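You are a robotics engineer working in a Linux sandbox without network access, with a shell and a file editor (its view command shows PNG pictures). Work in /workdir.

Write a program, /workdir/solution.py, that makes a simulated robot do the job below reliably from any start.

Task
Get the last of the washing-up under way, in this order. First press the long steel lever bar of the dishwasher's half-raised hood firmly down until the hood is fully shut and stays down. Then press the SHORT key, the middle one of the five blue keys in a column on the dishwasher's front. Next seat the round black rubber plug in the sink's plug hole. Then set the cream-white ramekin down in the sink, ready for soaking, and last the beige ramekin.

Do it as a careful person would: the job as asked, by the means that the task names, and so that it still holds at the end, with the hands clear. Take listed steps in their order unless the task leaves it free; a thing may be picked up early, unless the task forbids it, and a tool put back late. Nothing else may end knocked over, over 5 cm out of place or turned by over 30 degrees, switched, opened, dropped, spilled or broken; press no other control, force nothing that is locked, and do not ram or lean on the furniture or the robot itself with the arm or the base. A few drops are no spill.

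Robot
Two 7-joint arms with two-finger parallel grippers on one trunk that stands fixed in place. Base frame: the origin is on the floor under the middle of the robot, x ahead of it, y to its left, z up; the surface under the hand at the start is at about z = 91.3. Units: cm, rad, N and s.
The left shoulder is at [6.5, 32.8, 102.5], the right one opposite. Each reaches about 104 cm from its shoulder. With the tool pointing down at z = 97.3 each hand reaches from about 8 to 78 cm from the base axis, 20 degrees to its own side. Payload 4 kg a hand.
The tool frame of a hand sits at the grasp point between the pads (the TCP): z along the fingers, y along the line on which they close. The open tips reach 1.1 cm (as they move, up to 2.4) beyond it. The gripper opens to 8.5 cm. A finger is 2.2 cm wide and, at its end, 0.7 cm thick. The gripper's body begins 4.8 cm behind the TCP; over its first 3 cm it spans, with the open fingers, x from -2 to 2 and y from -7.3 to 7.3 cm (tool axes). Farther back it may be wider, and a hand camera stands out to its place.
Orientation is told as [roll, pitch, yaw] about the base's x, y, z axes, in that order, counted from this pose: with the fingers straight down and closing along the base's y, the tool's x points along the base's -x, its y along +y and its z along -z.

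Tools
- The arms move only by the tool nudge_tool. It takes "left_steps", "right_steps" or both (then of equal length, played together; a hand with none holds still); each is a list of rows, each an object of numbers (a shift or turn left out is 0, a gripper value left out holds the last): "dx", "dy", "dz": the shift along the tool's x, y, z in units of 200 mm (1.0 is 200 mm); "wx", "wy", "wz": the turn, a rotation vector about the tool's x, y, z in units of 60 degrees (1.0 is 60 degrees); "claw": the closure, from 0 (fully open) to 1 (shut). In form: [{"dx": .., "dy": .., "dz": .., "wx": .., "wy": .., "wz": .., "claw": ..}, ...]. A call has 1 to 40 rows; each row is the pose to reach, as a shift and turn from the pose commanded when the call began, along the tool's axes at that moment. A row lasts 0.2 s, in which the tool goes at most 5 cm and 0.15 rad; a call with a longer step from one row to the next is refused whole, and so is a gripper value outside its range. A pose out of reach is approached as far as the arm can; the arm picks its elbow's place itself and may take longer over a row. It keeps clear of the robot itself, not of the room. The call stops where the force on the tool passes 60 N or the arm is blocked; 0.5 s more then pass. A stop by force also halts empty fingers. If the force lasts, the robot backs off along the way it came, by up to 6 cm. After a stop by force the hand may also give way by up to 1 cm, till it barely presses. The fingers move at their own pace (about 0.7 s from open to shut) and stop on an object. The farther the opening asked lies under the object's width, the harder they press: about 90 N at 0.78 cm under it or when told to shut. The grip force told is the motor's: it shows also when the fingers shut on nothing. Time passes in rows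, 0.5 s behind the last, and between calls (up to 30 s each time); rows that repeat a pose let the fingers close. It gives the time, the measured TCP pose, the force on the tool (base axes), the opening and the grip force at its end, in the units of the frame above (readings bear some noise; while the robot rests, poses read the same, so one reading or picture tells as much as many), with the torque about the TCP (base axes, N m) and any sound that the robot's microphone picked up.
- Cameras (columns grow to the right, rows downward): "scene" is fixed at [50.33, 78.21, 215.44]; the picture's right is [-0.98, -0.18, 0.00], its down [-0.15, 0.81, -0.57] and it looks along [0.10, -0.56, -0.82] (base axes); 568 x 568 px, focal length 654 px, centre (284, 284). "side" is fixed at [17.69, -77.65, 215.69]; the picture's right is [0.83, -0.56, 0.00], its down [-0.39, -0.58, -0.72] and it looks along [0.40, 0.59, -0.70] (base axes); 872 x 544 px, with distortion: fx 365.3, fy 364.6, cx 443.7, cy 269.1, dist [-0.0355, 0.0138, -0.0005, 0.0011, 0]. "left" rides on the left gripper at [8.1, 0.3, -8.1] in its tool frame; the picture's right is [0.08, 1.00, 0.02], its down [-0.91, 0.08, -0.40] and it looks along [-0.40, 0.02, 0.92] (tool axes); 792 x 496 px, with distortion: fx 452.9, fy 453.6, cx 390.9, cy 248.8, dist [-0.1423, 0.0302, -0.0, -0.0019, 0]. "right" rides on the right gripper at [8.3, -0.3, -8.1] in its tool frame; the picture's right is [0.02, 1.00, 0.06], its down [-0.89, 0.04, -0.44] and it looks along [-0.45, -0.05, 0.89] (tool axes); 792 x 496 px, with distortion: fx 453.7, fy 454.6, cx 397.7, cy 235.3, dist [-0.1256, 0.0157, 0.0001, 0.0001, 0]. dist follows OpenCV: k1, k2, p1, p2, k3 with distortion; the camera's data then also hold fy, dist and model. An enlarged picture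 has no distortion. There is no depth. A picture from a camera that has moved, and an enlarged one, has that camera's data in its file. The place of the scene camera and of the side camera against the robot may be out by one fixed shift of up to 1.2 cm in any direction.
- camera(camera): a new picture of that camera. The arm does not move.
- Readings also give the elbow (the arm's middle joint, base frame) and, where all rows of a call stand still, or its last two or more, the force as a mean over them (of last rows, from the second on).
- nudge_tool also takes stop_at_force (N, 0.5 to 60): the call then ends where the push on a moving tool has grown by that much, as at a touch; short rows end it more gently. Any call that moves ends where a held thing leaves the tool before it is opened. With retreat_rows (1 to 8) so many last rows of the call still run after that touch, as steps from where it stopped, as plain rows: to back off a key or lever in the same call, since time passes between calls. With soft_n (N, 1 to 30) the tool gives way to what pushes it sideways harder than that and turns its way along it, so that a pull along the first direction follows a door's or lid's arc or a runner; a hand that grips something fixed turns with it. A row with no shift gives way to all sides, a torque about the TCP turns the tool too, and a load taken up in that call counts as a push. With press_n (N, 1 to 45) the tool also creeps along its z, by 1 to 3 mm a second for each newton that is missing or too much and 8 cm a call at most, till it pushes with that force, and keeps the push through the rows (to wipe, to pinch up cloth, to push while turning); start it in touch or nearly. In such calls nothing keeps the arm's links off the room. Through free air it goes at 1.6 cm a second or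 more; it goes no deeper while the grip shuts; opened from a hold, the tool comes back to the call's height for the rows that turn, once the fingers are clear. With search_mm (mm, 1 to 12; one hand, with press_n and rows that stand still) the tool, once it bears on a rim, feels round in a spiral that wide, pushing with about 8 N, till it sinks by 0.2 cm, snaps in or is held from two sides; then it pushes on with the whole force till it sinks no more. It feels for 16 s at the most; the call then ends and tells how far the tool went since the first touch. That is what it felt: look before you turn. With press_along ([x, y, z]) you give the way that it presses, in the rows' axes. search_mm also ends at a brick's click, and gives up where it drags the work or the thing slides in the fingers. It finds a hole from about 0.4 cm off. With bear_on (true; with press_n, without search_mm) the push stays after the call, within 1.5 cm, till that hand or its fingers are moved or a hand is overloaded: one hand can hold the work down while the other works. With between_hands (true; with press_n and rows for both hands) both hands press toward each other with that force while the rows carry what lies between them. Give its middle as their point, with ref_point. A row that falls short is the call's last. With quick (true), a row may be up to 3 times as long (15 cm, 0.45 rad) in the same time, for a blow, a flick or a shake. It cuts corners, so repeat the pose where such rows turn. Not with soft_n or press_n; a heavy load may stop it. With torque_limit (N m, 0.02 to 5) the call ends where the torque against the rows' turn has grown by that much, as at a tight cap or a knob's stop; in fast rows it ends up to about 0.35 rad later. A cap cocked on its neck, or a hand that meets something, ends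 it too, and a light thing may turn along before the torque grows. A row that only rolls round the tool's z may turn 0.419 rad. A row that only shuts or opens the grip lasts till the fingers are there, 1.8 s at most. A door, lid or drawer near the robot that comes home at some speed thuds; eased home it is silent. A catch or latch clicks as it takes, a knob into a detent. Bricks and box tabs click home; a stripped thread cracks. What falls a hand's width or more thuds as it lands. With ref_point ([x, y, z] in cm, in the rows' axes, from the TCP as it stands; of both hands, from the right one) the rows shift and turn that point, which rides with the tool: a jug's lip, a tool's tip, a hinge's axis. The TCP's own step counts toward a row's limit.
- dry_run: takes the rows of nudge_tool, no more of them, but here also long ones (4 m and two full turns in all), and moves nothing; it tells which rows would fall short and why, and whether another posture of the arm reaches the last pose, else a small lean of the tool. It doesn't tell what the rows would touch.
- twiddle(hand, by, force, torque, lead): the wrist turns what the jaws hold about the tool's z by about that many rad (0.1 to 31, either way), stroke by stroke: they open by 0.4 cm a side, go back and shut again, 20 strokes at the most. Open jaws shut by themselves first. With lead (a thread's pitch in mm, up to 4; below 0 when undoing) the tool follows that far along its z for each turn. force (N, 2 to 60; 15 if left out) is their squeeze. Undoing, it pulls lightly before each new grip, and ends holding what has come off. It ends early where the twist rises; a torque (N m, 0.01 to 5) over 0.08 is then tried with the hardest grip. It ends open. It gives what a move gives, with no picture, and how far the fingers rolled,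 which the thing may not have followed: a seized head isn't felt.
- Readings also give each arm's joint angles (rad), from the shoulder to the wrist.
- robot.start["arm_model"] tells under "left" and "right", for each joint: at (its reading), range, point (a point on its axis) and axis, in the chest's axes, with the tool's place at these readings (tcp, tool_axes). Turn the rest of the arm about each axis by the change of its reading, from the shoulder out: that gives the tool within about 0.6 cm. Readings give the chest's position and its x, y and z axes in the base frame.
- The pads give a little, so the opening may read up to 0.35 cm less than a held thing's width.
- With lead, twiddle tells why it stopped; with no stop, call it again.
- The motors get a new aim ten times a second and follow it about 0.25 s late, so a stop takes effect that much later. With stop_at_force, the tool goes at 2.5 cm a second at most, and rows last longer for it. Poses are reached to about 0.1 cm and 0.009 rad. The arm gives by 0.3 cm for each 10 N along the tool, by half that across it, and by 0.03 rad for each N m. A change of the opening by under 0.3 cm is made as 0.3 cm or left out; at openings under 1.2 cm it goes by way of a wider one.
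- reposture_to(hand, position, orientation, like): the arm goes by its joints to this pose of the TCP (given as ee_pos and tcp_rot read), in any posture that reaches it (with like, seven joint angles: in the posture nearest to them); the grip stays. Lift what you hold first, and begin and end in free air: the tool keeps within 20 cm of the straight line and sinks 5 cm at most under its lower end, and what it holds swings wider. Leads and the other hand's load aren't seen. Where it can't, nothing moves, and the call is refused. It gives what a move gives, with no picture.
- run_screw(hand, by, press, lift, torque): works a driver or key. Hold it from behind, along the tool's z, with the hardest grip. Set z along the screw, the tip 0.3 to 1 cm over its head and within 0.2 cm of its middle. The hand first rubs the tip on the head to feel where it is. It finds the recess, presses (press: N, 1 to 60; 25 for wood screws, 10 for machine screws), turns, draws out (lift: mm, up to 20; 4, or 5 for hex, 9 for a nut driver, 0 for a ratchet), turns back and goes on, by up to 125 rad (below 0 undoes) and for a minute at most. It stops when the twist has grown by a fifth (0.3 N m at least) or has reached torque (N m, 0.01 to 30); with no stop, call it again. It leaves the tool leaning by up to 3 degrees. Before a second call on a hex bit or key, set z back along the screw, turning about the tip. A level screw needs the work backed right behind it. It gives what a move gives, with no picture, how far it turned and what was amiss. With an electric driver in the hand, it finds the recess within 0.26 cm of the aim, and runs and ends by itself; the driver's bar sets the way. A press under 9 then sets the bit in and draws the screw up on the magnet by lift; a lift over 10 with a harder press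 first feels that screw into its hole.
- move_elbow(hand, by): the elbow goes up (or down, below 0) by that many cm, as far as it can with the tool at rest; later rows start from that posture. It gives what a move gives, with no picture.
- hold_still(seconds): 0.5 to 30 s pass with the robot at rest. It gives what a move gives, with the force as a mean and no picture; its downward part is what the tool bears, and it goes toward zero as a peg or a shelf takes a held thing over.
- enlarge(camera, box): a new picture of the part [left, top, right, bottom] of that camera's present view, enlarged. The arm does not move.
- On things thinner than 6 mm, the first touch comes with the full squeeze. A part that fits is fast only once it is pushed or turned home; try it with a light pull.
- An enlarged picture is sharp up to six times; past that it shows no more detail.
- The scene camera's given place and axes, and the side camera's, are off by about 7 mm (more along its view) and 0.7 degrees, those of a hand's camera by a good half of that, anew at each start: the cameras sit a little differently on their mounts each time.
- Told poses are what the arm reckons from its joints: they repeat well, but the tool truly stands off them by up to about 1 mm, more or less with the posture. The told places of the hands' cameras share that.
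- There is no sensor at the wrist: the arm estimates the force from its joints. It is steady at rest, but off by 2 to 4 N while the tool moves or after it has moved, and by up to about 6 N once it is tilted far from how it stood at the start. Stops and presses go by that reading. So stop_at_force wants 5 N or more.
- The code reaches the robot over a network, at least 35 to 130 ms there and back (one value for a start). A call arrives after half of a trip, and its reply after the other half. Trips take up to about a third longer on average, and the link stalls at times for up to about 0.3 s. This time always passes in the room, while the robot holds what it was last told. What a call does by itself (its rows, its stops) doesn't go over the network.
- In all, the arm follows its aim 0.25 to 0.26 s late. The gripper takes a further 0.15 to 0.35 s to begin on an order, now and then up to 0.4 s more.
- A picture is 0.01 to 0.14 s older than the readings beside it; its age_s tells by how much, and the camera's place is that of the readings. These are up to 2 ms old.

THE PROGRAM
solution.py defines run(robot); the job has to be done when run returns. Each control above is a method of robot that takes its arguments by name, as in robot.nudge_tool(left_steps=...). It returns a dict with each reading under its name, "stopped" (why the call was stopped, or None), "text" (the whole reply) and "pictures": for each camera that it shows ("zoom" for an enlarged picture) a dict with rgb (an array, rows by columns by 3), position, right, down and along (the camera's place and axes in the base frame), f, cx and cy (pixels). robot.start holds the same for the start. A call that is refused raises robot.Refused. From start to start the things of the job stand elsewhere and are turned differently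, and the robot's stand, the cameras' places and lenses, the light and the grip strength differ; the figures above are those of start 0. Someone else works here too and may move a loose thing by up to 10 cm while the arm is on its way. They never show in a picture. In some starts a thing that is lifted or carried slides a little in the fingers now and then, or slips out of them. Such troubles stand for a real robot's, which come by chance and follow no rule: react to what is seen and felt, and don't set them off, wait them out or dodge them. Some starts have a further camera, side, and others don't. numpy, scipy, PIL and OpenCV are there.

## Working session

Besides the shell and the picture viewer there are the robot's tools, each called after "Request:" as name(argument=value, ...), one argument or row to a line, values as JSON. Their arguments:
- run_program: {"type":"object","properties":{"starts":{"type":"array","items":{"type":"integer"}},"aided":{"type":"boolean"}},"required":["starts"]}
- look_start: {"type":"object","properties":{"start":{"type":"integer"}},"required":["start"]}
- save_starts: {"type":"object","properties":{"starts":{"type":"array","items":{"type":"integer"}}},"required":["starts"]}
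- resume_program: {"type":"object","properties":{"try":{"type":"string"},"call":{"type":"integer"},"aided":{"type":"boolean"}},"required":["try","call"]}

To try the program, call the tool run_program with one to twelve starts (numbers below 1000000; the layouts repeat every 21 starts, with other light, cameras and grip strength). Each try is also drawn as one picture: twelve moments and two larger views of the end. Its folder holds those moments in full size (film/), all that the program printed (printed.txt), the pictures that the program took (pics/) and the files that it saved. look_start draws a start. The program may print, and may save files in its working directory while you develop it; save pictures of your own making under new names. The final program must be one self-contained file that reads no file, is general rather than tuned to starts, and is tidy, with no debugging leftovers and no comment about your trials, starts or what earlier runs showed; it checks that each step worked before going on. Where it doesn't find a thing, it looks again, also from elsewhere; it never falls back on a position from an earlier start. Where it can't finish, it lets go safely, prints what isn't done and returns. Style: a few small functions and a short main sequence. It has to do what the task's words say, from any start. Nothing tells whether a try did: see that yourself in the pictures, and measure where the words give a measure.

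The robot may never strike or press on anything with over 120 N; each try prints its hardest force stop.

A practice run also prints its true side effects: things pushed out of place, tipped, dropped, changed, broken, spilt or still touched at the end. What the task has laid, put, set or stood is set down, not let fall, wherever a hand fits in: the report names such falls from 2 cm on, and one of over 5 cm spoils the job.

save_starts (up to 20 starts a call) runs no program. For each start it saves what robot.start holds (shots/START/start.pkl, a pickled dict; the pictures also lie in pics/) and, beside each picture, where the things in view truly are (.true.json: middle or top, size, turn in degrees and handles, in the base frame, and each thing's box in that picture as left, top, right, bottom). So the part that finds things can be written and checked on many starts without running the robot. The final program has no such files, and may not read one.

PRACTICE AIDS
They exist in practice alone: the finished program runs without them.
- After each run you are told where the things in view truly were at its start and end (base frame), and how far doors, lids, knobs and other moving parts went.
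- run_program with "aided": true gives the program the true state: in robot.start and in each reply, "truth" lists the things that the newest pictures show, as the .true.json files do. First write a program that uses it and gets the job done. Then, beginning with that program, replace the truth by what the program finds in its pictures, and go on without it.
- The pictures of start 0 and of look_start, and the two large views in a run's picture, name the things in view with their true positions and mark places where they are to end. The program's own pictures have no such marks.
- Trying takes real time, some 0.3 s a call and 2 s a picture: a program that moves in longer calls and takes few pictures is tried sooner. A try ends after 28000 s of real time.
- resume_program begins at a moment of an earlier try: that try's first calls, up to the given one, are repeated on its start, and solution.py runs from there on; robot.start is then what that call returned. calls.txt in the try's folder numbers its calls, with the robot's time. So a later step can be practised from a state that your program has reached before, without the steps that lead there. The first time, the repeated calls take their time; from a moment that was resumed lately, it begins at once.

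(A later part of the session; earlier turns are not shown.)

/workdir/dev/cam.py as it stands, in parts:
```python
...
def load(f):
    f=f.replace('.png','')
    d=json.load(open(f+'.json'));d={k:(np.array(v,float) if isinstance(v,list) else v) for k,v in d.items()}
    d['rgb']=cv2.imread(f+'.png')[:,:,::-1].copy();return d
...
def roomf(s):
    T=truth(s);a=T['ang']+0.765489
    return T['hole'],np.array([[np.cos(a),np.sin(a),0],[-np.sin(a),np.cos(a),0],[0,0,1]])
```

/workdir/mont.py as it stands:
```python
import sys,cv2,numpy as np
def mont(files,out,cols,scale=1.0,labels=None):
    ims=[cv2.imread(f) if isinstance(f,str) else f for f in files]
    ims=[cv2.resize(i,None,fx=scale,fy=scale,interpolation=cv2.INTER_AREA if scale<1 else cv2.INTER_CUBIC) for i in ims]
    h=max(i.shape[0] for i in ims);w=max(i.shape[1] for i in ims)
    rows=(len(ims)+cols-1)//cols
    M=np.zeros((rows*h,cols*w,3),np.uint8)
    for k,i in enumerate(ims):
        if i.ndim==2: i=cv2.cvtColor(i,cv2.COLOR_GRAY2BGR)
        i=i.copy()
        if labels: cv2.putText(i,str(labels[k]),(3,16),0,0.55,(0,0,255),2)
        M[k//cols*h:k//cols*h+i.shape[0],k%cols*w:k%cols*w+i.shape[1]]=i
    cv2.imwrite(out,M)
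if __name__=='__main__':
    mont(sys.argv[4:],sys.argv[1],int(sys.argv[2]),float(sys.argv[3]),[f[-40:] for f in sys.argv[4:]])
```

Request:
run_program(
  starts=[21,22,29,31,34,36],
  aided=true,
)

```text
start 21: the program ran to its end; ended at 66 s after 52 calls; force stops 0; side effects: none; picture: runs/006_start21/film.png
truly, at the start (base frame, cm): hood handle middle [102.4, 37.0, 152.0], turned to 30.0 degrees (shut 0.0, open 60.0); short wash key middle [70.7, 28.1, 69.1], slid to -0.0 (shut 0.0, open 0.2); sink plug middle [75.7, -73.0, 92.7], turned 41.0 degrees; plug hole top [73.2, -32.7, 62.4], turned -134.0 degrees; ramekin middle [40.9, -40.4, 92.8], turned -138.0 degrees; sink top [73.2, -32.7, 62.4], turned -134.0 degrees; ramekin middle [51.0, -50.5, 92.8], turned -152.0 degrees; microfibre cloth middle [54.2, -17.3, 92.2], its own corners [[53.5, -5.4, 90.2], [53.1, -6.2, 91.9], [65.8, -17.2, 89.6], [64.7, -16.2, 88.2]], 46% lying open; cutlery basket middle [42.6, -71.1, 98.2], turned -107.0 degrees; microfibre cloth middle [64.5, -7.6, 91.9], its own corners [[60.8, 2.3, 91.4], [61.8, 1.2, 93.7], [74.1, -9.8, 90.2], [72.3, -6.3, 87.6]], 48% lying open
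truly, at the end (base frame, cm): hood handle middle [102.4, 37.0, 152.0], turned to 30.0 degrees (shut 0.0, open 60.0); short wash key middle [70.7, 28.1, 69.1], slid to -0.0 (shut 0.0, open 0.2); sink plug middle [75.7, -73.0, 92.7], turned 41.0 degrees; plug hole top [73.2, -32.7, 62.4], turned -134.0 degrees; ramekin middle [40.9, -40.4, 92.8], turned -138.0 degrees; sink top [73.2, -32.7, 62.4], turned -134.0 degrees; ramekin middle [51.0, -50.5, 92.8], turned -152.0 degrees; microfibre cloth middle [54.2, -17.3, 92.2], its own corners [[53.5, -5.4, 90.2], [53.1, -6.2, 91.9], [65.8, -17.2, 89.6], [64.7, -16.2, 88.2]], 46% lying open; cutlery basket middle [42.6, -71.1, 98.2], turned -107.0 degrees; microfibre cloth middle [64.5, -7.6, 91.9], its own corners [[60.8, 2.3, 91.4], [61.8, 1.2, 93.7], [74.1, -9.8, 90.2], [72.3, -6.3, 87.6]], 48% lying open
truly, parts that move: hood handle turns from 0 (shut) to 60 (open) degrees: 30 at the start, 30 to 30 on the way, 30 at the end; short wash key slides from 0 (shut) to 2 (open) mm: -0 at the start, -0 to -0 on the way, -0 at the end; drain key slides from 0 (shut) to 2 (open) mm: -0 at the start, -0 to -0 on the way, -0 at the end; long wash key slides from 0 (shut) to 2 (open) mm: -0 at the start, -0 to -0 on the way, -0 at the end; rinse key slides from 0 (shut) to 2 (open) mm: -0 at the start, -0 to -0 on the way, -0 at the end; power key slides from 0 (shut) to 2 (open) mm: -0 at the start, -0 to -0 on the way, -0 at the end; bin lid turns from 0 (shut) to 93 (open) degrees: 9.3 at the start, 9.3 to 9.3 on the way, 9.3 at the end; spray tap spout turns from 0 (shut) to 60 (open) degrees: 0 at the start, 0 to 0 on the way, 0 at the end

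start 22: the program ran to its end; ended at 66 s after 52 calls; force stops 0; side effects: none; picture: runs/006_start22/film.png
truly, at the start (base frame, cm): hood handle middle [84.3, 41.5, 151.4], turned to 30.0 degrees (shut 0.0, open 60.0); short wash key middle [53.2, 30.4, 68.5], slid to -0.0 (shut 0.0, open 0.2); sink plug middle [67.6, -70.0, 92.1], turned -106.0 degrees; plug hole top [60.0, -30.0, 61.8], turned -130.0 degrees; ramekin middle [34.9, -45.8, 92.2], turned -113.0 degrees; sink top [60.0, -30.0, 61.8], turned -130.0 degrees; ramekin middle [45.4, -54.7, 92.2], turned -130.0 degrees; microfibre cloth middle [39.9, -16.0, 91.6], its own corners [[38.4, -4.2, 89.6], [38.1, -5.0, 91.3], [51.6, -15.1, 89.0], [50.4, -14.2, 87.6]], 46% lying open; microfibre cloth middle [49.6, -5.5, 91.4], its own corners [[45.2, 4.0, 90.8], [46.3, 3.0, 93.1], [59.3, -7.1, 89.7], [57.3, -3.8, 87.0]], 48% lying open; cutlery basket middle [26.5, -66.7, 97.6], turned -10.0 degrees; deep insert pan middle [76.1, 28.2, 108.3], turned -130.0 degrees; scouring sponge middle [57.9, 5.1, 93.0]; spray tap spout middle [73.6, -49.3, 126.9], turned to 0.0 degrees (shut 0.0, open 60.0); drain key middle [53.2, 30.4, 73.7], slid to -0.0 (shut 0.0, open 0.2); long wash key middle [53.2, 30.4, 71.1], slid to -0.0 (shut 0.0, open 0.2)
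truly, at the end (base frame, cm): hood handle middle [84.3, 41.5, 151.4], turned to 30.0 degrees (shut 0.0, open 60.0); short wash key middle [53.2, 30.4, 68.5], slid to -0.0 (shut 0.0, open 0.2); sink plug middle [67.6, -70.0, 92.1], turned -106.0 degrees; plug hole top [60.0, -30.0, 61.8], turned -130.0 degrees; ramekin middle [34.9, -45.8, 92.2], turned -113.0 degrees; sink top [60.0, -30.0, 61.8], turned -130.0 degrees; ramekin middle [45.4, -54.7, 92.2], turned -130.0 degrees; cutlery basket middle [26.5, -66.7, 97.6], turned -10.0 degrees; microfibre cloth middle [39.9, -16.0, 91.6], its own corners [[38.4, -4.2, 89.6], [38.1, -5.0, 91.3], [51.6, -15.1, 89.0], [50.4, -14.2, 87.6]], 46% lying open; stopcock stop tap middle [64.3, -71.3, 118.4], turned to 85.0 degrees (shut 0.0, open 85.0); tap lever middle [76.1, -59.2, 97.6], turned to 0.0 degrees (shut 0.0, open 40.0); soap pump middle [58.6, -81.5, 110.8], slid to -0.0 (shut 0.0, open 1.3); microfibre cloth middle [49.6, -5.5, 91.4], its own corners [[45.2, 4.0, 90.8], [46.3, 3.0, 93.1], [59.3, -7.1, 89.7], [57.3, -3.8, 87.0]], 48% lying open
truly, parts that move: hood handle turns from 0 (shut) to 60 (open) degrees: 30 at the start, 30 to 30 on the way, 30 at the end; short wash key slides from 0 (shut) to 2 (open) mm: -0 at the start, -0 to -0 on the way, -0 at the end; spray tap spout turns from 0 (shut) to 60 (open) degrees: 0 at the start, 0 to 0 on the way, 0 at the end; drain key slides from 0 (shut) to 2 (open) mm: -0 at the start, -0 to -0 on the way, -0 at the end; long wash key slides from 0 (shut) to 2 (open) mm: -0 at the start, -0 to -0 on the way, -0 at the end; rinse key slides from 0 (shut) to 2 (open) mm: -0 at the start, -0 to -0 on the way, -0 at the end; power key slides from 0 (shut) to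 2 (open) mm: -0 at the start, -0 to -0 on the way, -0 at the end; stopcock stop tap turns from 0 (shut) to 85 (open) degrees: 85 at the start, 85 to 85 on the way, 85 at the end

start 29: the program ran to its end; ended at 77 s after 54 calls; force stops 0; side effects: none; picture: runs/006_start29/film.png
truly, at the start (base frame, cm): hood handle middle [100.1, 18.9, 151.1], turned to 30.0 degrees (shut 0.0, open 60.0); short wash key middle [67.6, 13.7, 68.1], slid to -0.0 (shut 0.0, open 0.2); sink plug middle [57.5, -83.5, 91.8], turned -78.0 degrees; plug hole top [63.1, -46.9, 61.4], turned -141.0 degrees; ramekin middle [26.9, -46.6, 91.8], turned 49.0 degrees; sink top [63.1, -46.9, 61.4], turned -141.0 degrees; ramekin middle [45.8, -70.2, 91.8], turned -70.0 degrees; microfibre cloth middle [46.0, -29.5, 91.2], its own corners [[46.7, -17.6, 89.2], [46.2, -18.3, 91.0], [57.6, -30.7, 88.7], [56.5, -29.6, 87.2]], 46% lying open; microfibre cloth middle [57.4, -21.0, 91.0], its own corners [[54.8, -10.8, 90.4], [55.7, -12.0, 92.7], [66.6, -24.3, 89.3], [65.2, -20.7, 86.7]], 48% lying open; overflow pipe middle [23.5, -63.5, 101.4], turned -88.0 degrees; scouring sponge middle [67.5, -12.1, 92.6]
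truly, at the end (base frame, cm): hood handle middle [100.1, 18.9, 151.1], turned to 30.0 degrees (shut 0.0, open 60.0); short wash key middle [67.6, 13.7, 68.1], slid to -0.0 (shut 0.0, open 0.2); sink plug middle [57.5, -83.5, 91.8], turned -78.0 degrees; plug hole top [63.1, -46.9, 61.4], turned -141.0 degrees; ramekin middle [26.9, -46.6, 91.8], turned 49.0 degrees; sink top [63.1, -46.9, 61.4], turned -141.0 degrees; ramekin middle [45.8, -70.2, 91.8], turned -70.0 degrees; overflow pipe middle [23.5, -63.5, 101.4], turned -88.0 degrees; microfibre cloth middle [46.0, -29.5, 91.2], its own corners [[46.7, -17.6, 89.2], [46.2, -18.3, 91.0], [57.6, -30.7, 88.7], [56.5, -29.6, 87.2]], 46% lying open; mug middle [31.6, -81.2, 95.8], turned -70.0 degrees; microfibre cloth middle [57.4, -21.0, 91.0], its own corners [[54.8, -10.8, 90.4], [55.7, -12.0, 92.7], [66.6, -24.3, 89.3], [65.2, -20.7, 86.7]], 48% lying open
truly, parts that move: hood handle turns from 0 (shut) to 60 (open) degrees: 30 at the start, 30 to 30 on the way, 30 at the end; short wash key slides from 0 (shut) to 2 (open) mm: -0 at the start, -0 to -0 on the way, -0 at the end; drain key slides from 0 (shut) to 2 (open) mm: -0 at the start, -0 to -0 on the way, -0 at the end; long wash key slides from 0 (shut) to 2 (open) mm: -0 at the start, -0 to -0 on the way, -0 at the end; rinse key slides from 0 (shut) to 2 (open) mm: -0 at the start, -0 to -0 on the way, -0 at the end; power key slides from 0 (shut) to 2 (open) mm: -0 at the start, -0 to -0 on the way, -0 at the end; spray tap spout turns from 0 (shut) to 60 (open) degrees: 0 at the start, 0 to 0 on the way, 0 at the end; stopcock stop tap turns from 0 (shut) to 85 (open) degrees: 85 at the start, 85 to 85 on the way, 85 at the end

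start 31: the program ran to its end; ended at 63 s after 52 calls; force stops 0; side effects: none; picture: runs/006_start31/film.png
truly, at the start (base frame, cm): hood handle middle [92.3, 41.6, 151.6], turned to 30.0 degrees (shut 0.0, open 60.0); short wash key middle [60.9, 31.5, 68.6], slid to -0.0 (shut 0.0, open 0.2); sink plug middle [80.6, -60.0, 92.2], turned -3.0 degrees; plug hole top [65.7, -29.1, 61.9], turned -132.0 degrees; ramekin middle [42.3, -46.0, 92.3], turned -134.0 degrees; sink top [65.7, -29.1, 61.9], turned -132.0 degrees; ramekin middle [51.4, -54.2, 92.3], turned -132.0 degrees; microfibre cloth middle [46.1, -14.5, 91.7], its own corners [[45.0, -2.6, 89.7], [44.6, -3.4, 91.4], [57.8, -13.9, 89.2], [56.6, -13.0, 87.7]], 46% lying open; lid middle [17.7, -56.0, 103.9], turned -59.0 degrees; stain powder tub middle [17.7, -56.0, 97.8], turned -59.0 degrees; microfibre cloth middle [56.1, -4.4, 91.5], its own corners [[52.0, 5.3, 90.9], [53.1, 4.3, 93.2], [65.7, -6.2, 89.8], [63.8, -2.9, 87.2]], 48% lying open; scouring sponge middle [64.8, 6.0, 93.1]
truly, at the end (base frame, cm): hood handle middle [92.3, 41.6, 151.6], turned to 30.0 degrees (shut 0.0, open 60.0); short wash key middle [60.9, 31.5, 68.6], slid to -0.0 (shut 0.0, open 0.2); sink plug middle [80.6, -60.0, 92.2], turned -3.0 degrees; plug hole top [65.7, -29.1, 61.9], turned -132.0 degrees; ramekin middle [42.3, -46.0, 92.3], turned -134.0 degrees; sink top [65.7, -29.1, 61.9], turned -132.0 degrees; ramekin middle [51.4, -54.2, 92.3], turned -132.0 degrees; lid middle [17.7, -56.0, 103.9], turned -59.0 degrees; stain powder tub middle [17.7, -56.0, 97.8], turned -59.0 degrees; microfibre cloth middle [46.1, -14.5, 91.7], its own corners [[45.0, -2.6, 89.7], [44.6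, -3.4, 91.4], [57.8, -13.9, 89.2], [56.6, -13.0, 87.7]], 46% lying open; stopcock stop tap middle [68.7, -70.5, 118.5], turned to 85.0 degrees (shut 0.0, open 85.0); soap pump middle [62.6, -80.6, 111.0], slid to -0.0 (shut 0.0, open 1.3); tap lever middle [80.9, -58.9, 97.7], turned to 0.0 degrees (shut 0.0, open 40.0); spray tap spout middle [78.7, -48.8, 127.0], turned to 0.0 degrees (shut 0.0, open 60.0)
truly, parts that move: hood handle turns from 0 (shut) to 60 (open) degrees: 30 at the start, 30 to 30 on the way, 30 at the end; short wash key slides from 0 (shut) to 2 (open) mm: -0 at the start, -0 to -0 on the way, -0 at the end; drain key slides from 0 (shut) to 2 (open) mm: -0 at the start, -0 to -0 on the way, -0 at the end; long wash key slides from 0 (shut) to 2 (open) mm: -0 at the start, -0 to -0 on the way, -0 at the end; rinse key slides from 0 (shut) to 2 (open) mm: -0 at the start, -0 to -0 on the way, -0 at the end; power key slides from 0 (shut) to 2 (open) mm: -0 at the start, -0 to -0 on the way, -0 at the end; stopcock stop tap turns from 0 (shut) to 85 (open) degrees: 85 at the start, 85 to 85 on the way, 85 at the end; spray tap spout turns from 0 (shut) to 60 (open) degrees: 0 at the start, 0 to 0 on the way, 0 at the end

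start 34: the program ran to its end; ended at 79 s after 52 calls; force stops 0; side effects: none; picture: runs/006_start34/film.png
truly, at the start (base frame, cm): hood handle middle [91.6, 16.2, 152.3], turned to 30.0 degrees (shut 0.0, open 60.0); short wash key middle [59.0, 11.3, 69.3], slid to -0.0 (shut 0.0, open 0.2); sink plug middle [52.4, -91.2, 93.0], turned 80.0 degrees; plug hole top [54.0, -49.3, 62.6], turned -141.0 degrees; ramekin middle [22.3, -54.5, 93.1], turned -129.0 degrees; sink top [54.0, -49.3, 62.6], turned -141.0 degrees; ramekin middle [30.3, -64.9, 93.1], turned -137.0 degrees; microfibre cloth middle [37.0, -31.7, 92.4], its own corners [[37.8, -19.8, 90.5], [37.3, -20.6, 92.2], [48.6, -33.0, 89.9], [47.6, -31.9, 88.5]], 46% lying open; microfibre cloth middle [48.5, -23.3, 92.2], its own corners [[46.0, -13.1, 91.7], [46.9, -14.3, 93.9], [57.7, -26.7, 90.5], [56.4, -23.1, 87.9]], 48% lying open; scouring sponge middle [58.7, -14.5, 93.8]; overflow pipe middle [5.4, -62.2, 102.6], turned 156.0 degrees
truly, at the end (base frame, cm): hood handle middle [91.6, 16.2, 152.3], turned to 30.0 degrees (shut 0.0, open 60.0); short wash key middle [59.0, 11.3, 69.3], slid to -0.0 (shut 0.0, open 0.2); sink plug middle [52.4, -91.2, 93.0], turned 80.0 degrees; ramekin middle [22.3, -54.5, 93.1], turned -129.0 degrees; ramekin middle [30.3, -64.9, 93.1], turned -137.0 degrees; overflow pipe middle [5.4, -62.2, 102.6], turned 156.0 degrees; lid middle [14.0, -75.6, 104.7], turned -138.0 degrees; stain powder tub middle [14.0, -75.6, 98.5], turned -138.0 degrees; microfibre cloth middle [37.0, -31.7, 92.4], its own corners [[37.8, -19.8, 90.5], [37.3, -20.6, 92.2], [48.6, -33.0, 89.9], [47.6, -31.9, 88.5]], 46% lying open; microfibre cloth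 middle [48.5, -23.3, 92.2], its own corners [[46.0, -13.1, 91.7], [46.9, -14.3, 93.9], [57.7, -26.7, 90.5], [56.4, -23.1, 87.9]], 48% lying open
truly, parts that move: hood handle turns from 0 (shut) to 60 (open) degrees: 30 at the start, 30 to 30 on the way, 30 at the end; short wash key slides from 0 (shut) to 2 (open) mm: -0 at the start, -0 to -0 on the way, -0 at the end; drain key slides from 0 (shut) to 2 (open) mm: -0 at the start, -0 to -0 on the way, -0 at the end; long wash key slides from 0 (shut) to 2 (open) mm: -0 at the start, -0 to -0 on the way, -0 at the end; rinse key slides from 0 (shut) to 2 (open) mm: -0 at the start, -0 to -0 on the way, -0 at the end; power key slides from 0 (shut) to 2 (open) mm: -0 at the start, -0 to -0 on the way, -0 at the end; spray tap spout turns from 0 (shut) to 60 (open) degrees: 0 at the start, 0 to 0 on the way, 0 at the end; stopcock stop tap turns from 0 (shut) to 85 (open) degrees: 85 at the start, 85 to 85 on the way, 85 at the end

start 36: the program ran to its end; ended at 74 s after 54 calls; force stops 0; side effects: none; picture: runs/006_start36/film.png
truly, at the start (base frame, cm): hood handle middle [94.6, 47.5, 152.4], turned to 30.0 degrees (shut 0.0, open 60.0); short wash key middle [63.6, 36.4, 69.4], slid to -0.0 (shut 0.0, open 0.2); sink plug middle [61.6, -53.3, 93.1], turned 132.0 degrees; plug hole top [70.3, -24.0, 62.7], turned -130.0 degrees; ramekin middle [35.1, -30.4, 93.1], turned 15.0 degrees; sink top [70.3, -24.0, 62.7], turned -130.0 degrees; ramekin middle [50.5, -44.3, 93.1], turned -130.0 degrees; microfibre cloth middle [50.2, -10.0, 92.5], its own corners [[48.7, 1.8, 90.5], [48.4, 1.0, 92.3], [61.9, -9.1, 90.0], [60.6, -8.2, 88.5]], 46% lying open; lid middle [40.1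, -66.6, 120.4], turned -20.0 degrees; machine detergent can middle [40.1, -66.6, 106.8], turned -20.0 degrees; scouring sponge middle [68.2, 11.1, 93.9]
truly, at the end (base frame, cm): hood handle middle [94.6, 47.5, 152.4], turned to 30.0 degrees (shut 0.0, open 60.0); sink plug middle [61.6, -53.3, 93.1], turned 132.0 degrees; plug hole top [70.3, -24.0, 62.7], turned -130.0 degrees; ramekin middle [35.1, -30.4, 93.1], turned 15.0 degrees; sink top [70.3, -24.0, 62.7], turned -130.0 degrees; ramekin middle [50.5, -44.3, 93.1], turned -130.0 degrees; microfibre cloth middle [50.2, -10.0, 92.5], its own corners [[48.7, 1.8, 90.5], [48.4, 1.0, 92.3], [61.9, -9.1, 90.0], [60.6, -8.2, 88.5]], 46% lying open; machine detergent can middle [40.1, -66.6, 106.8], turned -20.0 degrees; lid middle [40.1, -66.6, 120.4], turned -20.0 degrees; microfibre cloth middle [59.9, 0.4, 92.3], its own corners [[55.5, 10.0, 91.7], [56.6, 9.0, 94.0], [69.5, -1.1, 90.6], [67.6, 2.2, 88.0]], 48% lying open
truly, parts that move: hood handle turns from 0 (shut) to 60 (open) degrees: 30 at the start, 30 to 30 on the way, 30 at the end; short wash key slides from 0 (shut) to 2 (open) mm: -0 at the start, -0 to -0 on the way, -0 at the end; drain key slides from 0 (shut) to 2 (open) mm: -0 at the start, -0 to -0 on the way, -0 at the end; long wash key slides from 0 (shut) to 2 (open) mm: -0 at the start, -0 to -0 on the way, -0 at the end; rinse key slides from 0 (shut) to 2 (open) mm: -0 at the start, -0 to -0 on the way, -0 at the end; power key slides from 0 (shut) to 2 (open) mm: -0 at the start, -0 to -0 on the way, -0 at the end; stopcock stop tap turns from 0 (shut) to 85 (open) degrees: 85 at the start, 85 to 85 on the way, 85 at the end; soap pump slides from 0 (shut) to 13 (open) mm: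 -0 at the start, -0 to -0 on the way, -0 at the end
```

```bash
cd /workdir; grep -h -o "{'.*" runs/006*/log.txt | cut -c1-200 | sort | uniq -c; cat > dev/data.py <<'E'
from cam import *
import glob,pickle
def data(d):
    D=pickle.load(open(d+'/data.pkl','rb'));fs=sorted(f for f in glob.glob(d+'/pics/*.png') if not f.split('/')[-1].startswith('000'))
    D['pics']={n:load(f) for (n,t),f in zip(D['names'],fs)}
    for f in glob.glob(d+'/pics/000*.png'):D['pics'][f.split('_')[-1][:-4]]=load(f)
    D['W']=np.array([D['u'],D['v'],[0,0,1]]);D['name']=d.split('_')[-1];return D
DIRS=sorted(d[:-9] for d in glob.glob('/workdir/runs/*/data.pkl'))
E
cd dev && python3 -c "
from data import *
ims=[];lab=[]
for d in DIRS[:3]:
    D=data(d)
    for n in ('l1','l2','l3','b1','b2','b3','b4','r1'):ims.append(D['pics'][n]['rgb'][:,:,::-1]);lab.append(D['name']+n)
mont(ims,'../v/a.png',4,.55,lab)"
```

```text
      1 {'left hand out of reach, approached as far as the arm can': 'row 1 (row 1: joint 7 at its end (1 is at the shoulder); short by 3.2 cm and 0.087 rad)'}
      1 {'left hand out of reach, approached as far as the arm can': 'row 1 (row 1: joint 7 at its end (1 is at the shoulder); short by 3.6 cm and 0.087 rad)'}
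      1 {'left hand out of reach, approached as far as the arm can': 'row 2 (row 2: joint 7 at its end (1 is at the shoulder); short by 1.2 cm and 0.017 rad)'}
      1 {'left hand out of reach, approached as far as the arm can': 'row 3 (row 3: joint 7 at its end (1 is at the shoulder); short by 3.5 cm and 0.035 rad)'}
     24 {'right hand out of reach, approached as far as the arm can': 'row 1'}
```

View /workdir/v/a.png

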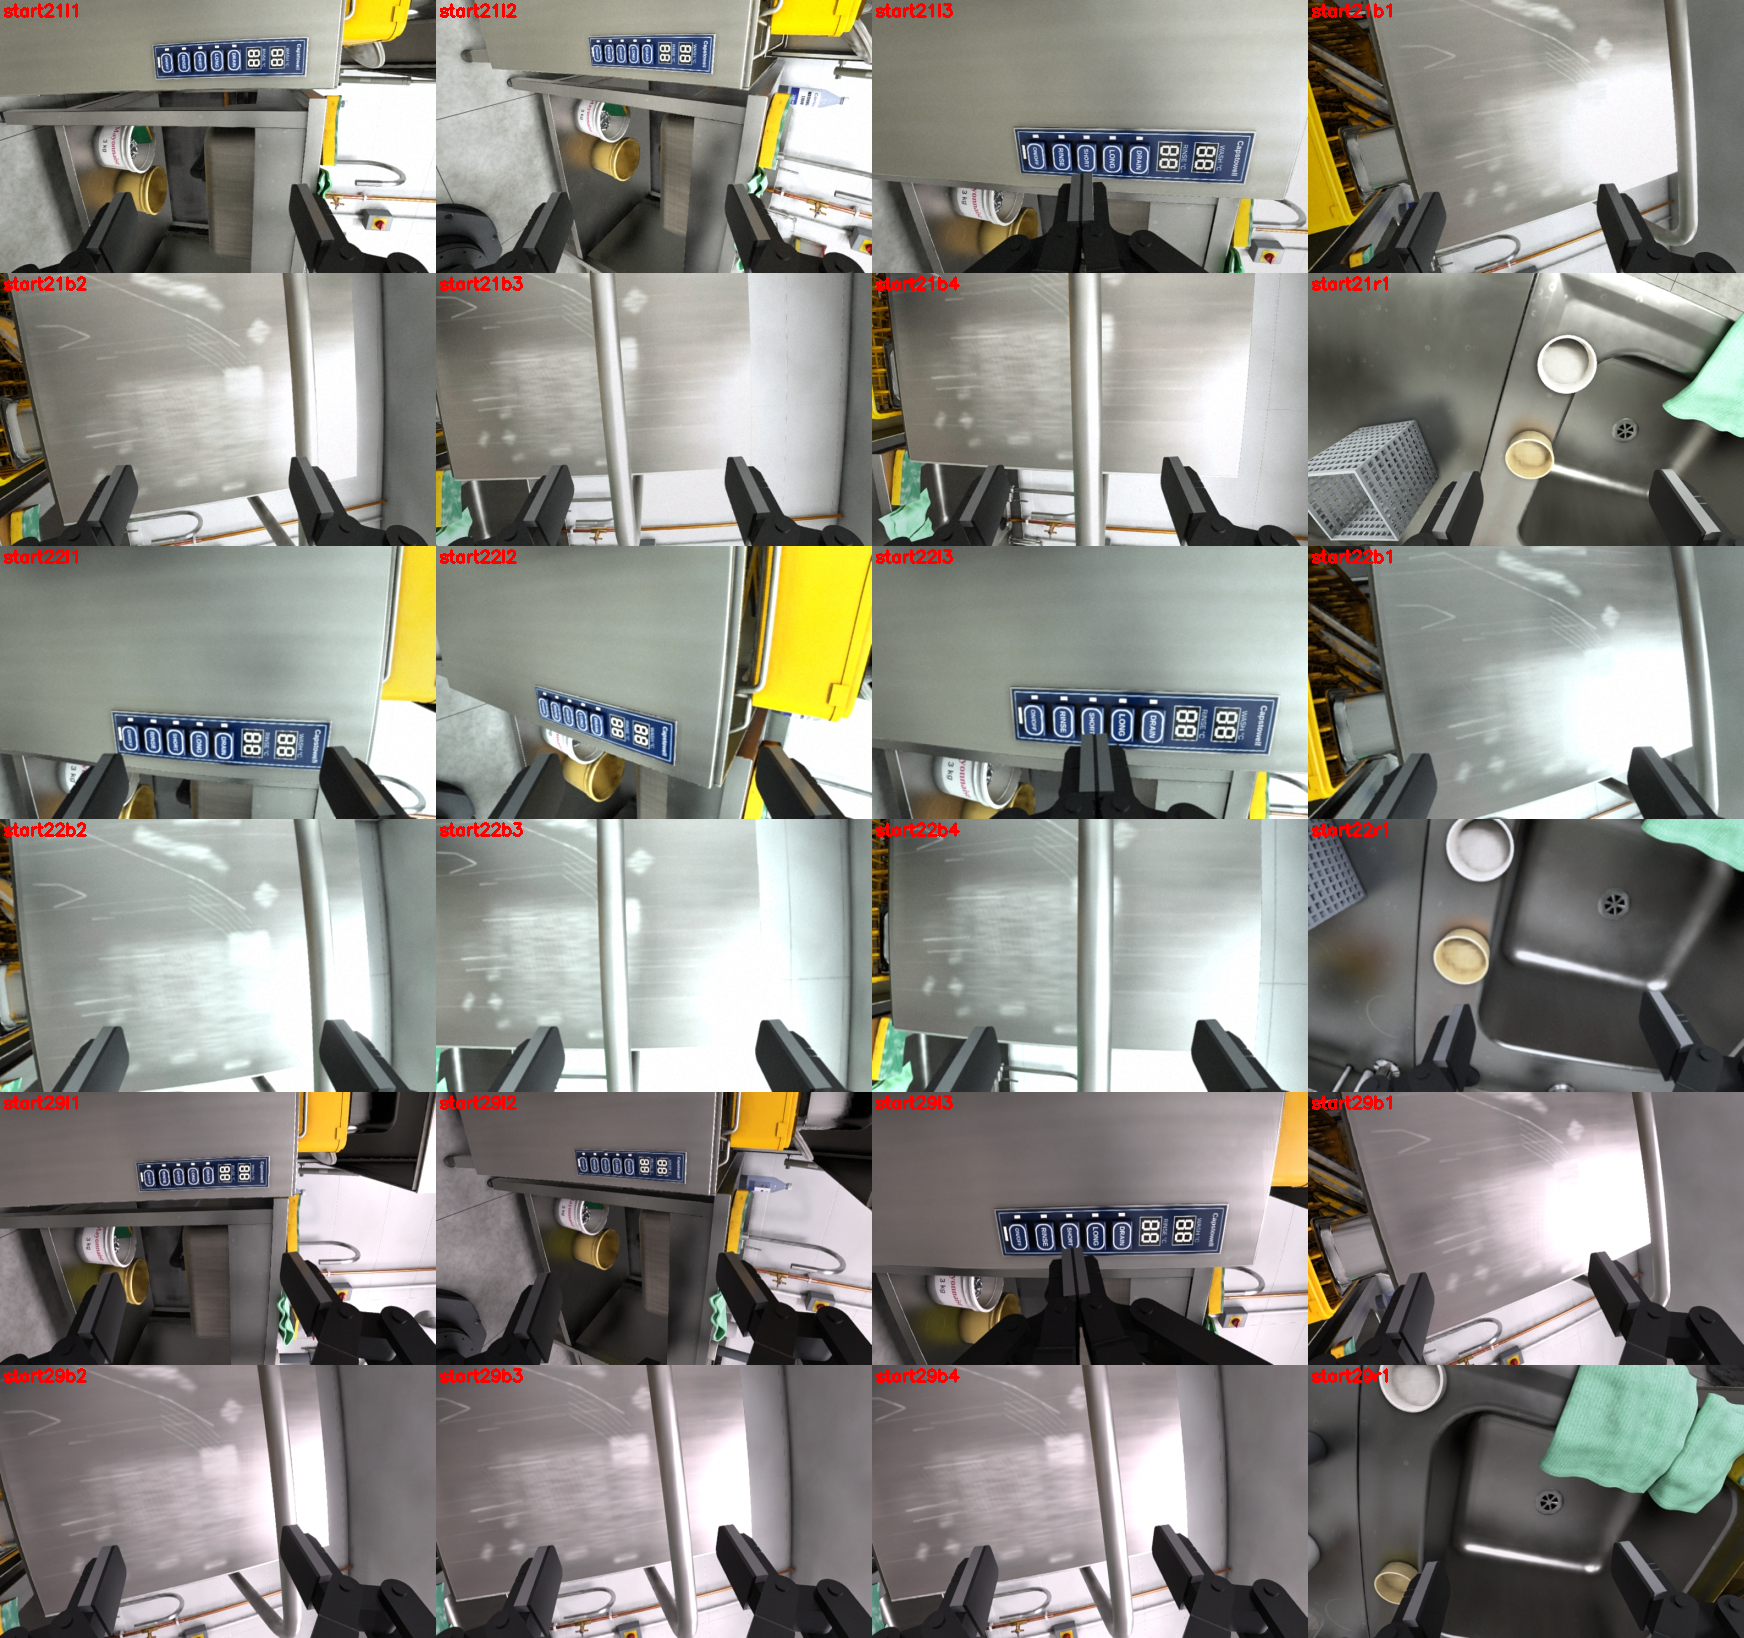

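```bash
cd /workdir && for s in 29 21; do grep '^left' runs/006_start$s/log.txt | sed 's/F .* q/q/' | cut -c1-150; done; grep -c 'joint 7' runs/006*/log.txt; cd dev && python3 -c "
from data import *
ims=[];lab=[]
for d in DIRS[0:6:3]:
    D=data(d)
    for n in ('s1','s2','s3','c0','n0','n1','n2','n3','n4','p1','p2','m0'):ims.append(D['pics'][n]['rgb'][:,:,::-1]);lab.append(D['name']+n)
mont(ims,'../v/a.png',4,.55,lab)"
```

```text
left t 2.6 [27.   47.94 98.  ] q [1.436, -0.969, 1.012, 2.15, 0.777, 1.627, 2.496] el [2.2, 67.22, 126.69] stop  {}
left t 8.5 [46.79 37.14 75.98] q [1.485, -1.681, 2.402, 2.161, -1.023, 0.407, 1.649] el [4.01, 74.88, 98.3] stop  {}
left t 10.8 [48.86 37.79 90.02] q [1.728, -0.852, 2.325, 2.238, -1.086, 0.538, 1.052] el [12.49, 63.71, 130.49] stop  {}
left t 14.3 [61.52 24.52 70.15] q [2.117, -1.768, 2.414, 1.92, -1.827, 0.658, 2.206] el [28.9, 67.51, 94.59] stop  {}
left t 17.1 [56.76 39.85 88.03] q [1.759, -1.265, 2.328, 2.065, -1.3, 0.637, 1.422] el [15.0, 72.0, 115.59] stop  {}
left t 27.4 [ 60.78  44.45 124.06] q [1.588, -1.035, 1.765, 2.009, 1.436, -0.756, -1.866] el [7.89, 68.82, 124.51] stop  {}
left t 29.0 [ 60.65  44.56 140.09] q [1.408, -0.564, 1.658, 1.663, 1.756, -0.78, -2.782] el [3.71, 54.9, 138.42] stop  {}
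left t 31.4 [ 58.76  42.95 146.47] q [1.477, -0.192, 2.11, 1.501, 1.606, -1.187, -3.063] el [6.8, 40.61, 143.91] stop  {'left hand out of reach, appro
left t 32.4 [ 58.75  42.86 146.5 ] q [1.454, -0.199, 2.077, 1.499, 1.613, -1.175, -3.065] el [6.58, 40.89, 143.81] stop  {'left hand out of reach, app
left t 1.8 [26.99 48.04 97.94] q [1.433, -0.974, 1.012, 2.149, 0.778, 1.627, 2.501] el [2.1, 67.3, 126.5] stop  {}
left t 7.9 [45.97 41.82 75.96] q [1.375, -1.674, 2.419, 2.161, -1.051, 0.428, 1.682] el [-0.51, 74.42, 98.52] stop  {}
left t 9.6 [48.09 42.51 90.08] q [1.628, -0.834, 2.335, 2.239, -1.101, 0.541, 1.044] el [9.41, 63.73, 131.1] stop  {}
left t 12.0 [63.45 37.95 71.15] q [1.845, -1.784, 2.29, 1.798, -1.4, 0.466, 1.798] el [18.7, 72.2, 94.02] stop  {}
left t 14.2 [56.68 52.79 89.15] q [1.637, -1.216, 2.377, 1.852, -1.059, 0.792, 1.105] el [10.2, 72.11, 117.5] stop  {}
left t 16.5 [ 60.16  57.75 125.16] q [1.475, -1.033, 1.841, 1.787, -1.454, 0.829, 0.958] el [3.9, 68.82, 124.51] stop  {}
left t 18.1 [ 60.18  57.84 141.05] q [1.424, -0.625, 1.847, 1.435, -1.229, 0.892, 0.192] el [3.79, 56.99, 137.0] stop  {}
left t 19.9 [ 55.85  53.49 157.03] q [1.499, -0.393, 1.965, 0.869, -0.927, 1.18, -0.543] el [6.3, 48.62, 141.6] stop  {}
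left t 21.2 [ 58.26  48.47 154.13] q [1.595, -0.323, 2.028, 0.89, -0.846, 1.194, -0.623] el [7.8, 45.81, 142.62] stop  {}
runs/006_start21/log.txt:0
runs/006_start22/log.txt:0
runs/006_start29/log.txt:2
runs/006_start31/log.txt:0
runs/006_start34/log.txt:2
runs/006_start36/log.txt:0
```

View /workdir/v/a.png

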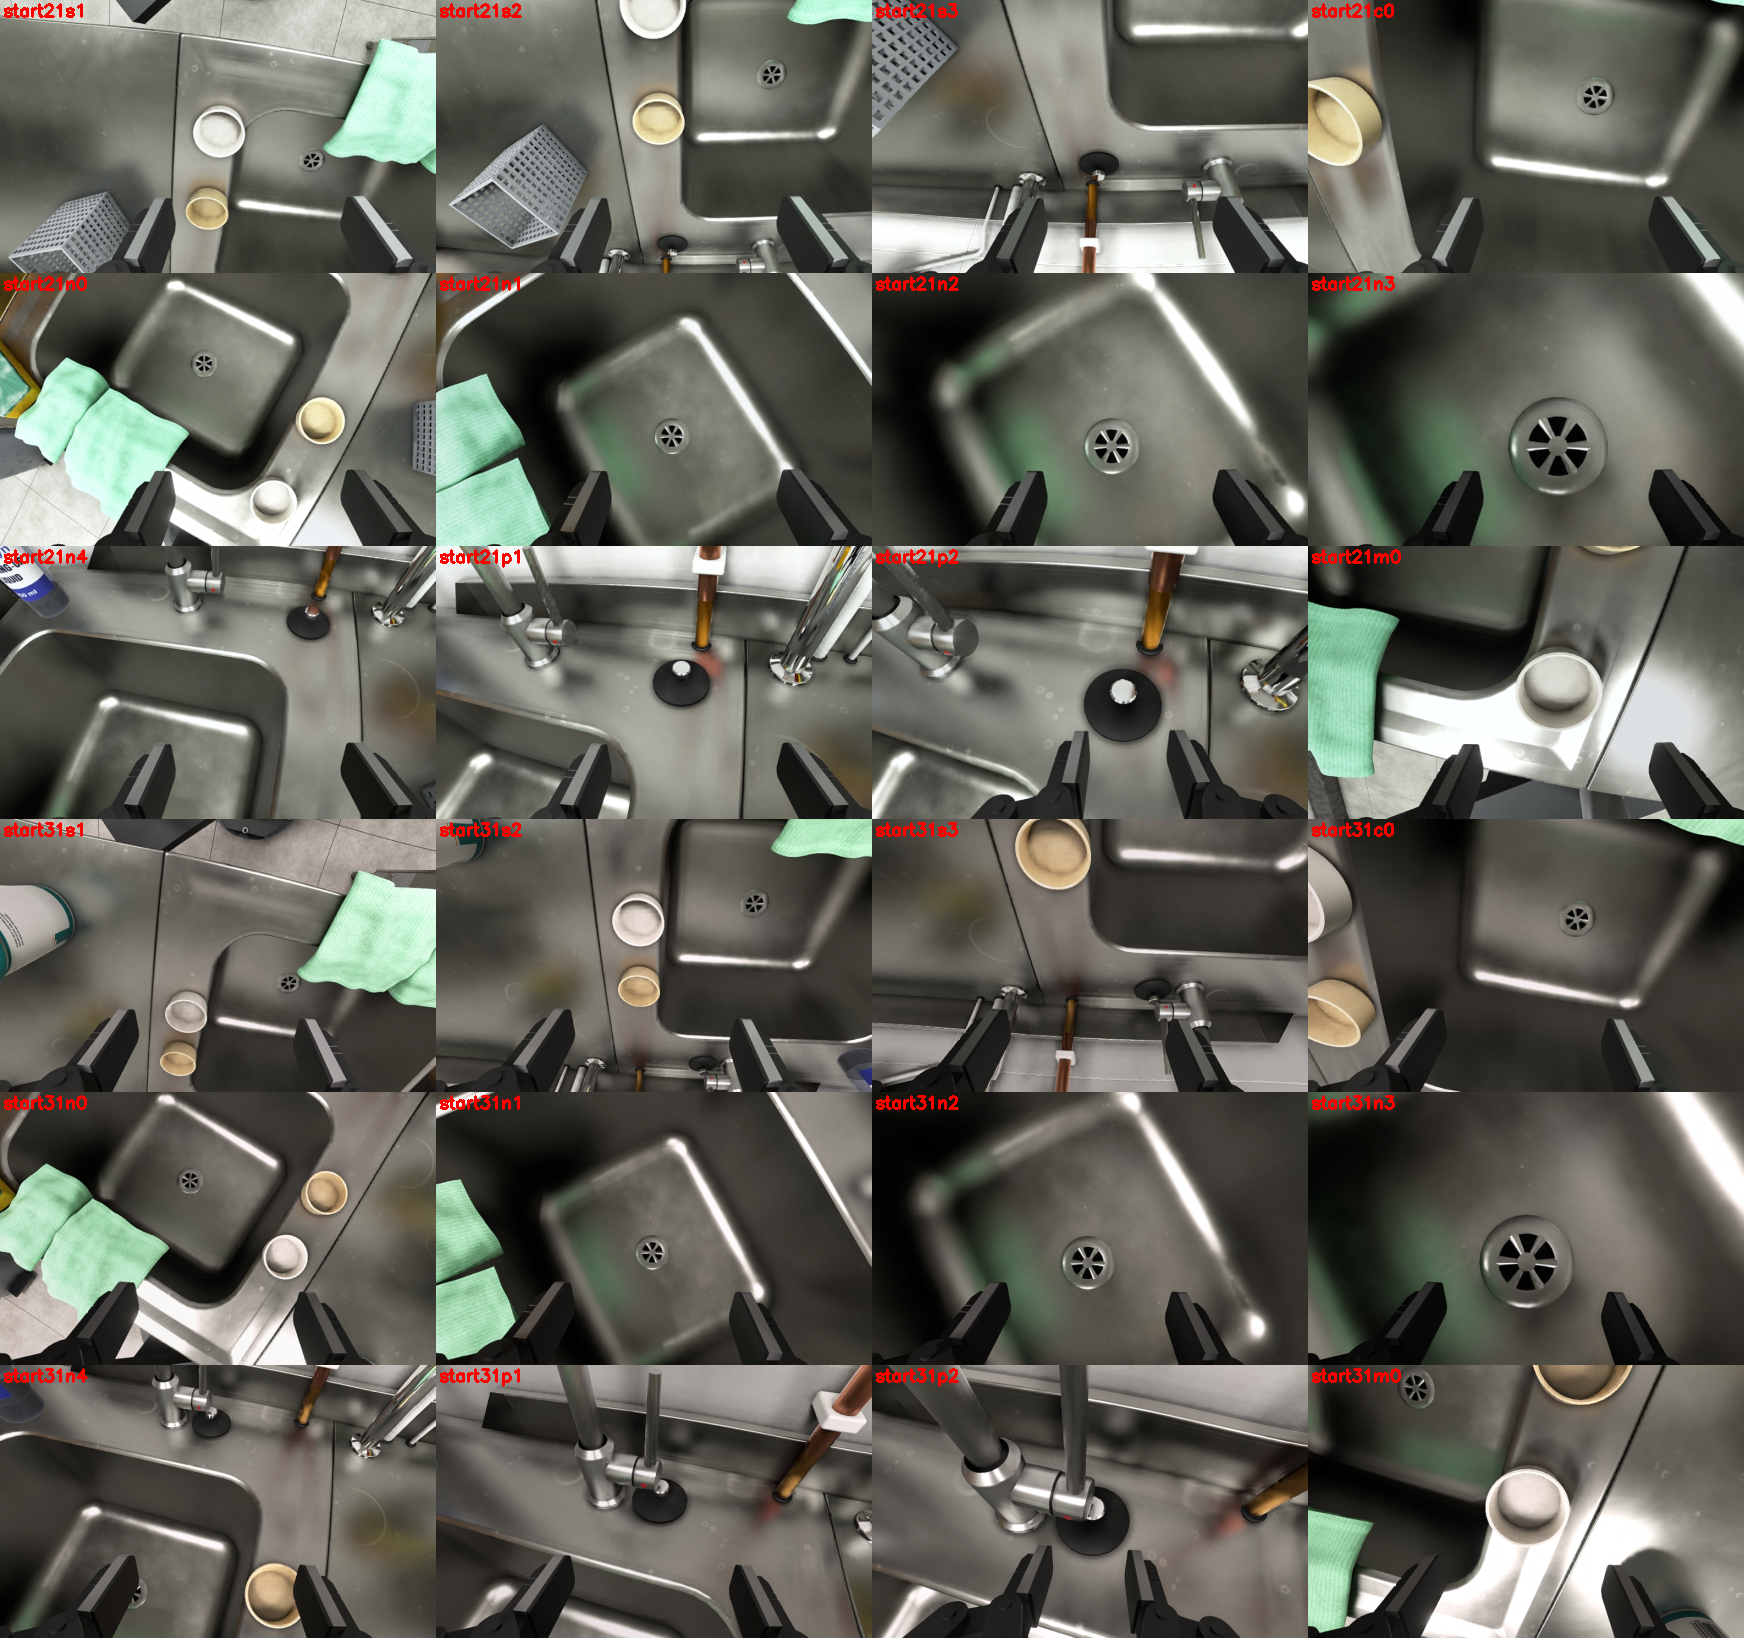

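```bash
cd /workdir/dev && cat > see.py <<'E'
import cv2
import numpy as np
from scipy import ndimage, optimize
from scipy.spatial.transform import Rotation as Rot

UP = np.array([0.0, 0.0, 1.0])
norm = np.linalg.norm


class View:
    """A picture with its camera model."""

    def __init__(self, pic):
        self.rgb = np.asarray(pic["rgb"], np.float32)
        self.grey = self.rgb.mean(axis=2)
        self.pos = np.array(pic["position"], float)
        self.axes = np.array([pic["right"], pic["down"], pic["along"]], float)
        self.focal = np.array([pic["f"], pic.get("fy", pic["f"])])
        self.centre = np.array([pic["cx"], pic["cy"]])
        self.dist = np.array(pic.get("dist", np.zeros(5)), float)

    def pixels(self, points):
        seen = (points - self.pos) @ self.axes.T
        x, y = (seen[..., i] / np.maximum(seen[..., 2], 0.01) for i in (0, 1))
        k1, k2, p1, p2 = self.dist[:4]
        r = np.minimum(x * x + y * y, 2.5)
        gain = 1 + k1 * r + k2 * r * r + np.where(r < 2.5, 2 * (p1 * y + p2 * x), 9)
        return np.stack([x * gain + p2 * r, y * gain + p1 * r], -1) * self.focal + self.centre

    def rays(self, pixels):
        flat = ((np.asarray(pixels, float) - self.centre) / self.focal).reshape(-1, 1, 2)
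        flat = cv2.undistortPoints(flat, np.eye(3), self.dist)[:, 0]
        return unit(np.c_[flat, np.ones(len(flat))] @ self.axes)

    def sample(self, image, points):
        """The image at a grid of points, NaN where they are out of view."""
        where = self.pixels(points).astype(np.float32)
        return cv2.remap(image, where, None, cv2.INTER_LINEAR, borderValue=(np.nan,) * 3)


def unit(v):
    return v / norm(v, axis=-1, keepdims=True)


def meet(origins, rays):
    """The point nearest to some rays, and how far the worst of them misses it."""
    across = np.array([np.eye(3) - np.outer(r, r) for r in rays])
    point = np.linalg.lstsq(across.sum(0), np.einsum("nij,nj->i", across, origins), rcond=None)[0]
    return point, max(norm(a @ (point - o)) for a, o in zip(across, origins))


def room_yaw(views):
    """The direction towards the wall, voted by the level edges in the pictures."""
    yaws = np.radians(np.arange(-90, 0, 0.1))
    votes = np.zeros_like(yaws)
    for view in views:
        lines = cv2.createLineSegmentDetector().detect(view.grey.astype(np.uint8))[0][:, 0]
        normal = np.cross(view.rays(lines[:, :2]), view.rays(lines[:, 2:]))
        weight = norm(normal[:, :2], axis=1) * (abs(unit(normal)[:, 2]) > 0.05)
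        offset = np.sin(2 * (yaws[:, None] - np.arctan2(normal[:, 1], normal[:, 0])))
        votes += np.exp(-(offset / 0.06) ** 2) @ weight
    return np.degrees(yaws[votes.argmax()])


def key_column(view):
    """The pixels of five outlined blue keys in an even column, or None."""
    balanced = view.rgb / np.median(view.rgb / (view.grey[..., None] + 1), axis=(0, 1))
    red, blue = balanced[..., 0], balanced[..., 2]
    is_blue = blue > 1.35 * red + 8
    for offset in (0, 8, -8, 20, 35):
        light = (red > cv2.GaussianBlur(red, None, 3) + offset).astype(np.uint8)
        keys = []
        for outline in cv2.findContours(light, cv2.RETR_LIST, cv2.CHAIN_APPROX_SIMPLE)[0]:
            area = cv2.contourArea(outline, oriented=True)
            centre, sides, _ = cv2.minAreaRect(outline)
            x, y, w, h = cv2.boundingRect(outline)
            if area > 150 and 1.3 < max(sides) / min(sides) < 3.5 and area > 0.6 * np.prod(sides) and is_blue[y:y + h, x:x + w].mean() > 0.4:
                keys.append([*centre, max(sides)])
        keys = np.array(keys).reshape(-1, 3)
        for key in keys:
            alike = keys[(abs(keys[:, 2] / key[2] - 1) < 0.25) & (norm(keys - key, axis=1) < 3.3 * key[2])]
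            if len(alike) == 5 and norm(alike.mean(0) - key) < 0.25 * key[2]:
                return key[:2],offset
    return None
E
cat > t3.py <<'E'
from data import *
from see import *
import time
E=[]
for s in range(40):
    P=pickle.load(open(f'../shots/{s}/start.pkl','rb'))['pictures'];o,R=roomf(s);a=np.degrees(np.arctan2(R[0,1],R[0,0]))
    V={k:View(p) for k,p in P.items()}
    E.append([room_yaw([V[k] for k in ks])-a for ks in(V,('left','right','scene'),('left',),('right',),('scene',))])
E=np.array(E);print(E.mean(0),E.std(0),abs(E).max(0))
for d in DIRS:
    D=data(d);k=D['o']+np.array([-44.4,41.8,6.7])@D['W'];O=[];Rr=[];out=[]
    for n in('l1','l2','l3','left','b1','r1'):
        V=View(D['pics'][n]);t=time.time();r=key_column(V)
        if r is None:out.append((n,None));continue
        out.append((n,(r[0]-V.pixels(k)).round(),r[1]));O.append(V.pos);Rr.append(V.rays(r[0])[0])
    print(D['name'],out,end=' ')
    if len(O)>1:p,e=meet(O,Rr);print(D['W']@(p-k),round(e,2))
    else:print()
E
python3 t3.py
```

```text
[-0.01 -0.06 -0.03 -0.06 -0.02] [0.17 0.18 0.28 0.27 0.5 ] [0.41 0.49 0.65 0.53 1.21]
start21 [('l1', array([-5., 11.]), 0), ('l2', array([-4.,  9.]), 0), ('l3', array([-8.,  9.]), 0), ('left', None), ('b1', None), ('r1', None)] [ 0.22 -0.79 -0.55] 0.13
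start22 [('l1', array([-11.,   2.]), 0), ('l2', array([-10.,  -0.]), 0), ('l3', None), ('left', None), ('b1', None), ('r1', None)] [-0.54  0.11 -0.51] 0.01
start29 [('l1', array([-2., -2.]), 0), ('l2', array([-2., -2.]), 0), ('l3', None), ('left', None), ('b1', None), ('r1', None)] [-0.16  0.2  -0.17] 0.01
start31 [('l1', array([-5.,  0.]), 0), ('l2', array([-2.,  1.]), 0), ('l3', None), ('left', None), ('b1', None), ('r1', None)] [ 0.14 -0.1  -0.41] 0.06
start34 [('l1', array([0., 4.]), 0), ('l2', array([0., 3.]), 0), ('l3', None), ('left', None), ('b1', None), ('r1', None)] [ 0.02 -0.32  0.04] 0.01
start36 [('l1', array([-9., -5.]), 0), ('l2', array([-8., -6.]), 0), ('l3', array([-11.,  -5.]), 0), ('left', None), ('b1', None), ('r1', None)] [-0.25  0.4  -0.48] 0.06
```

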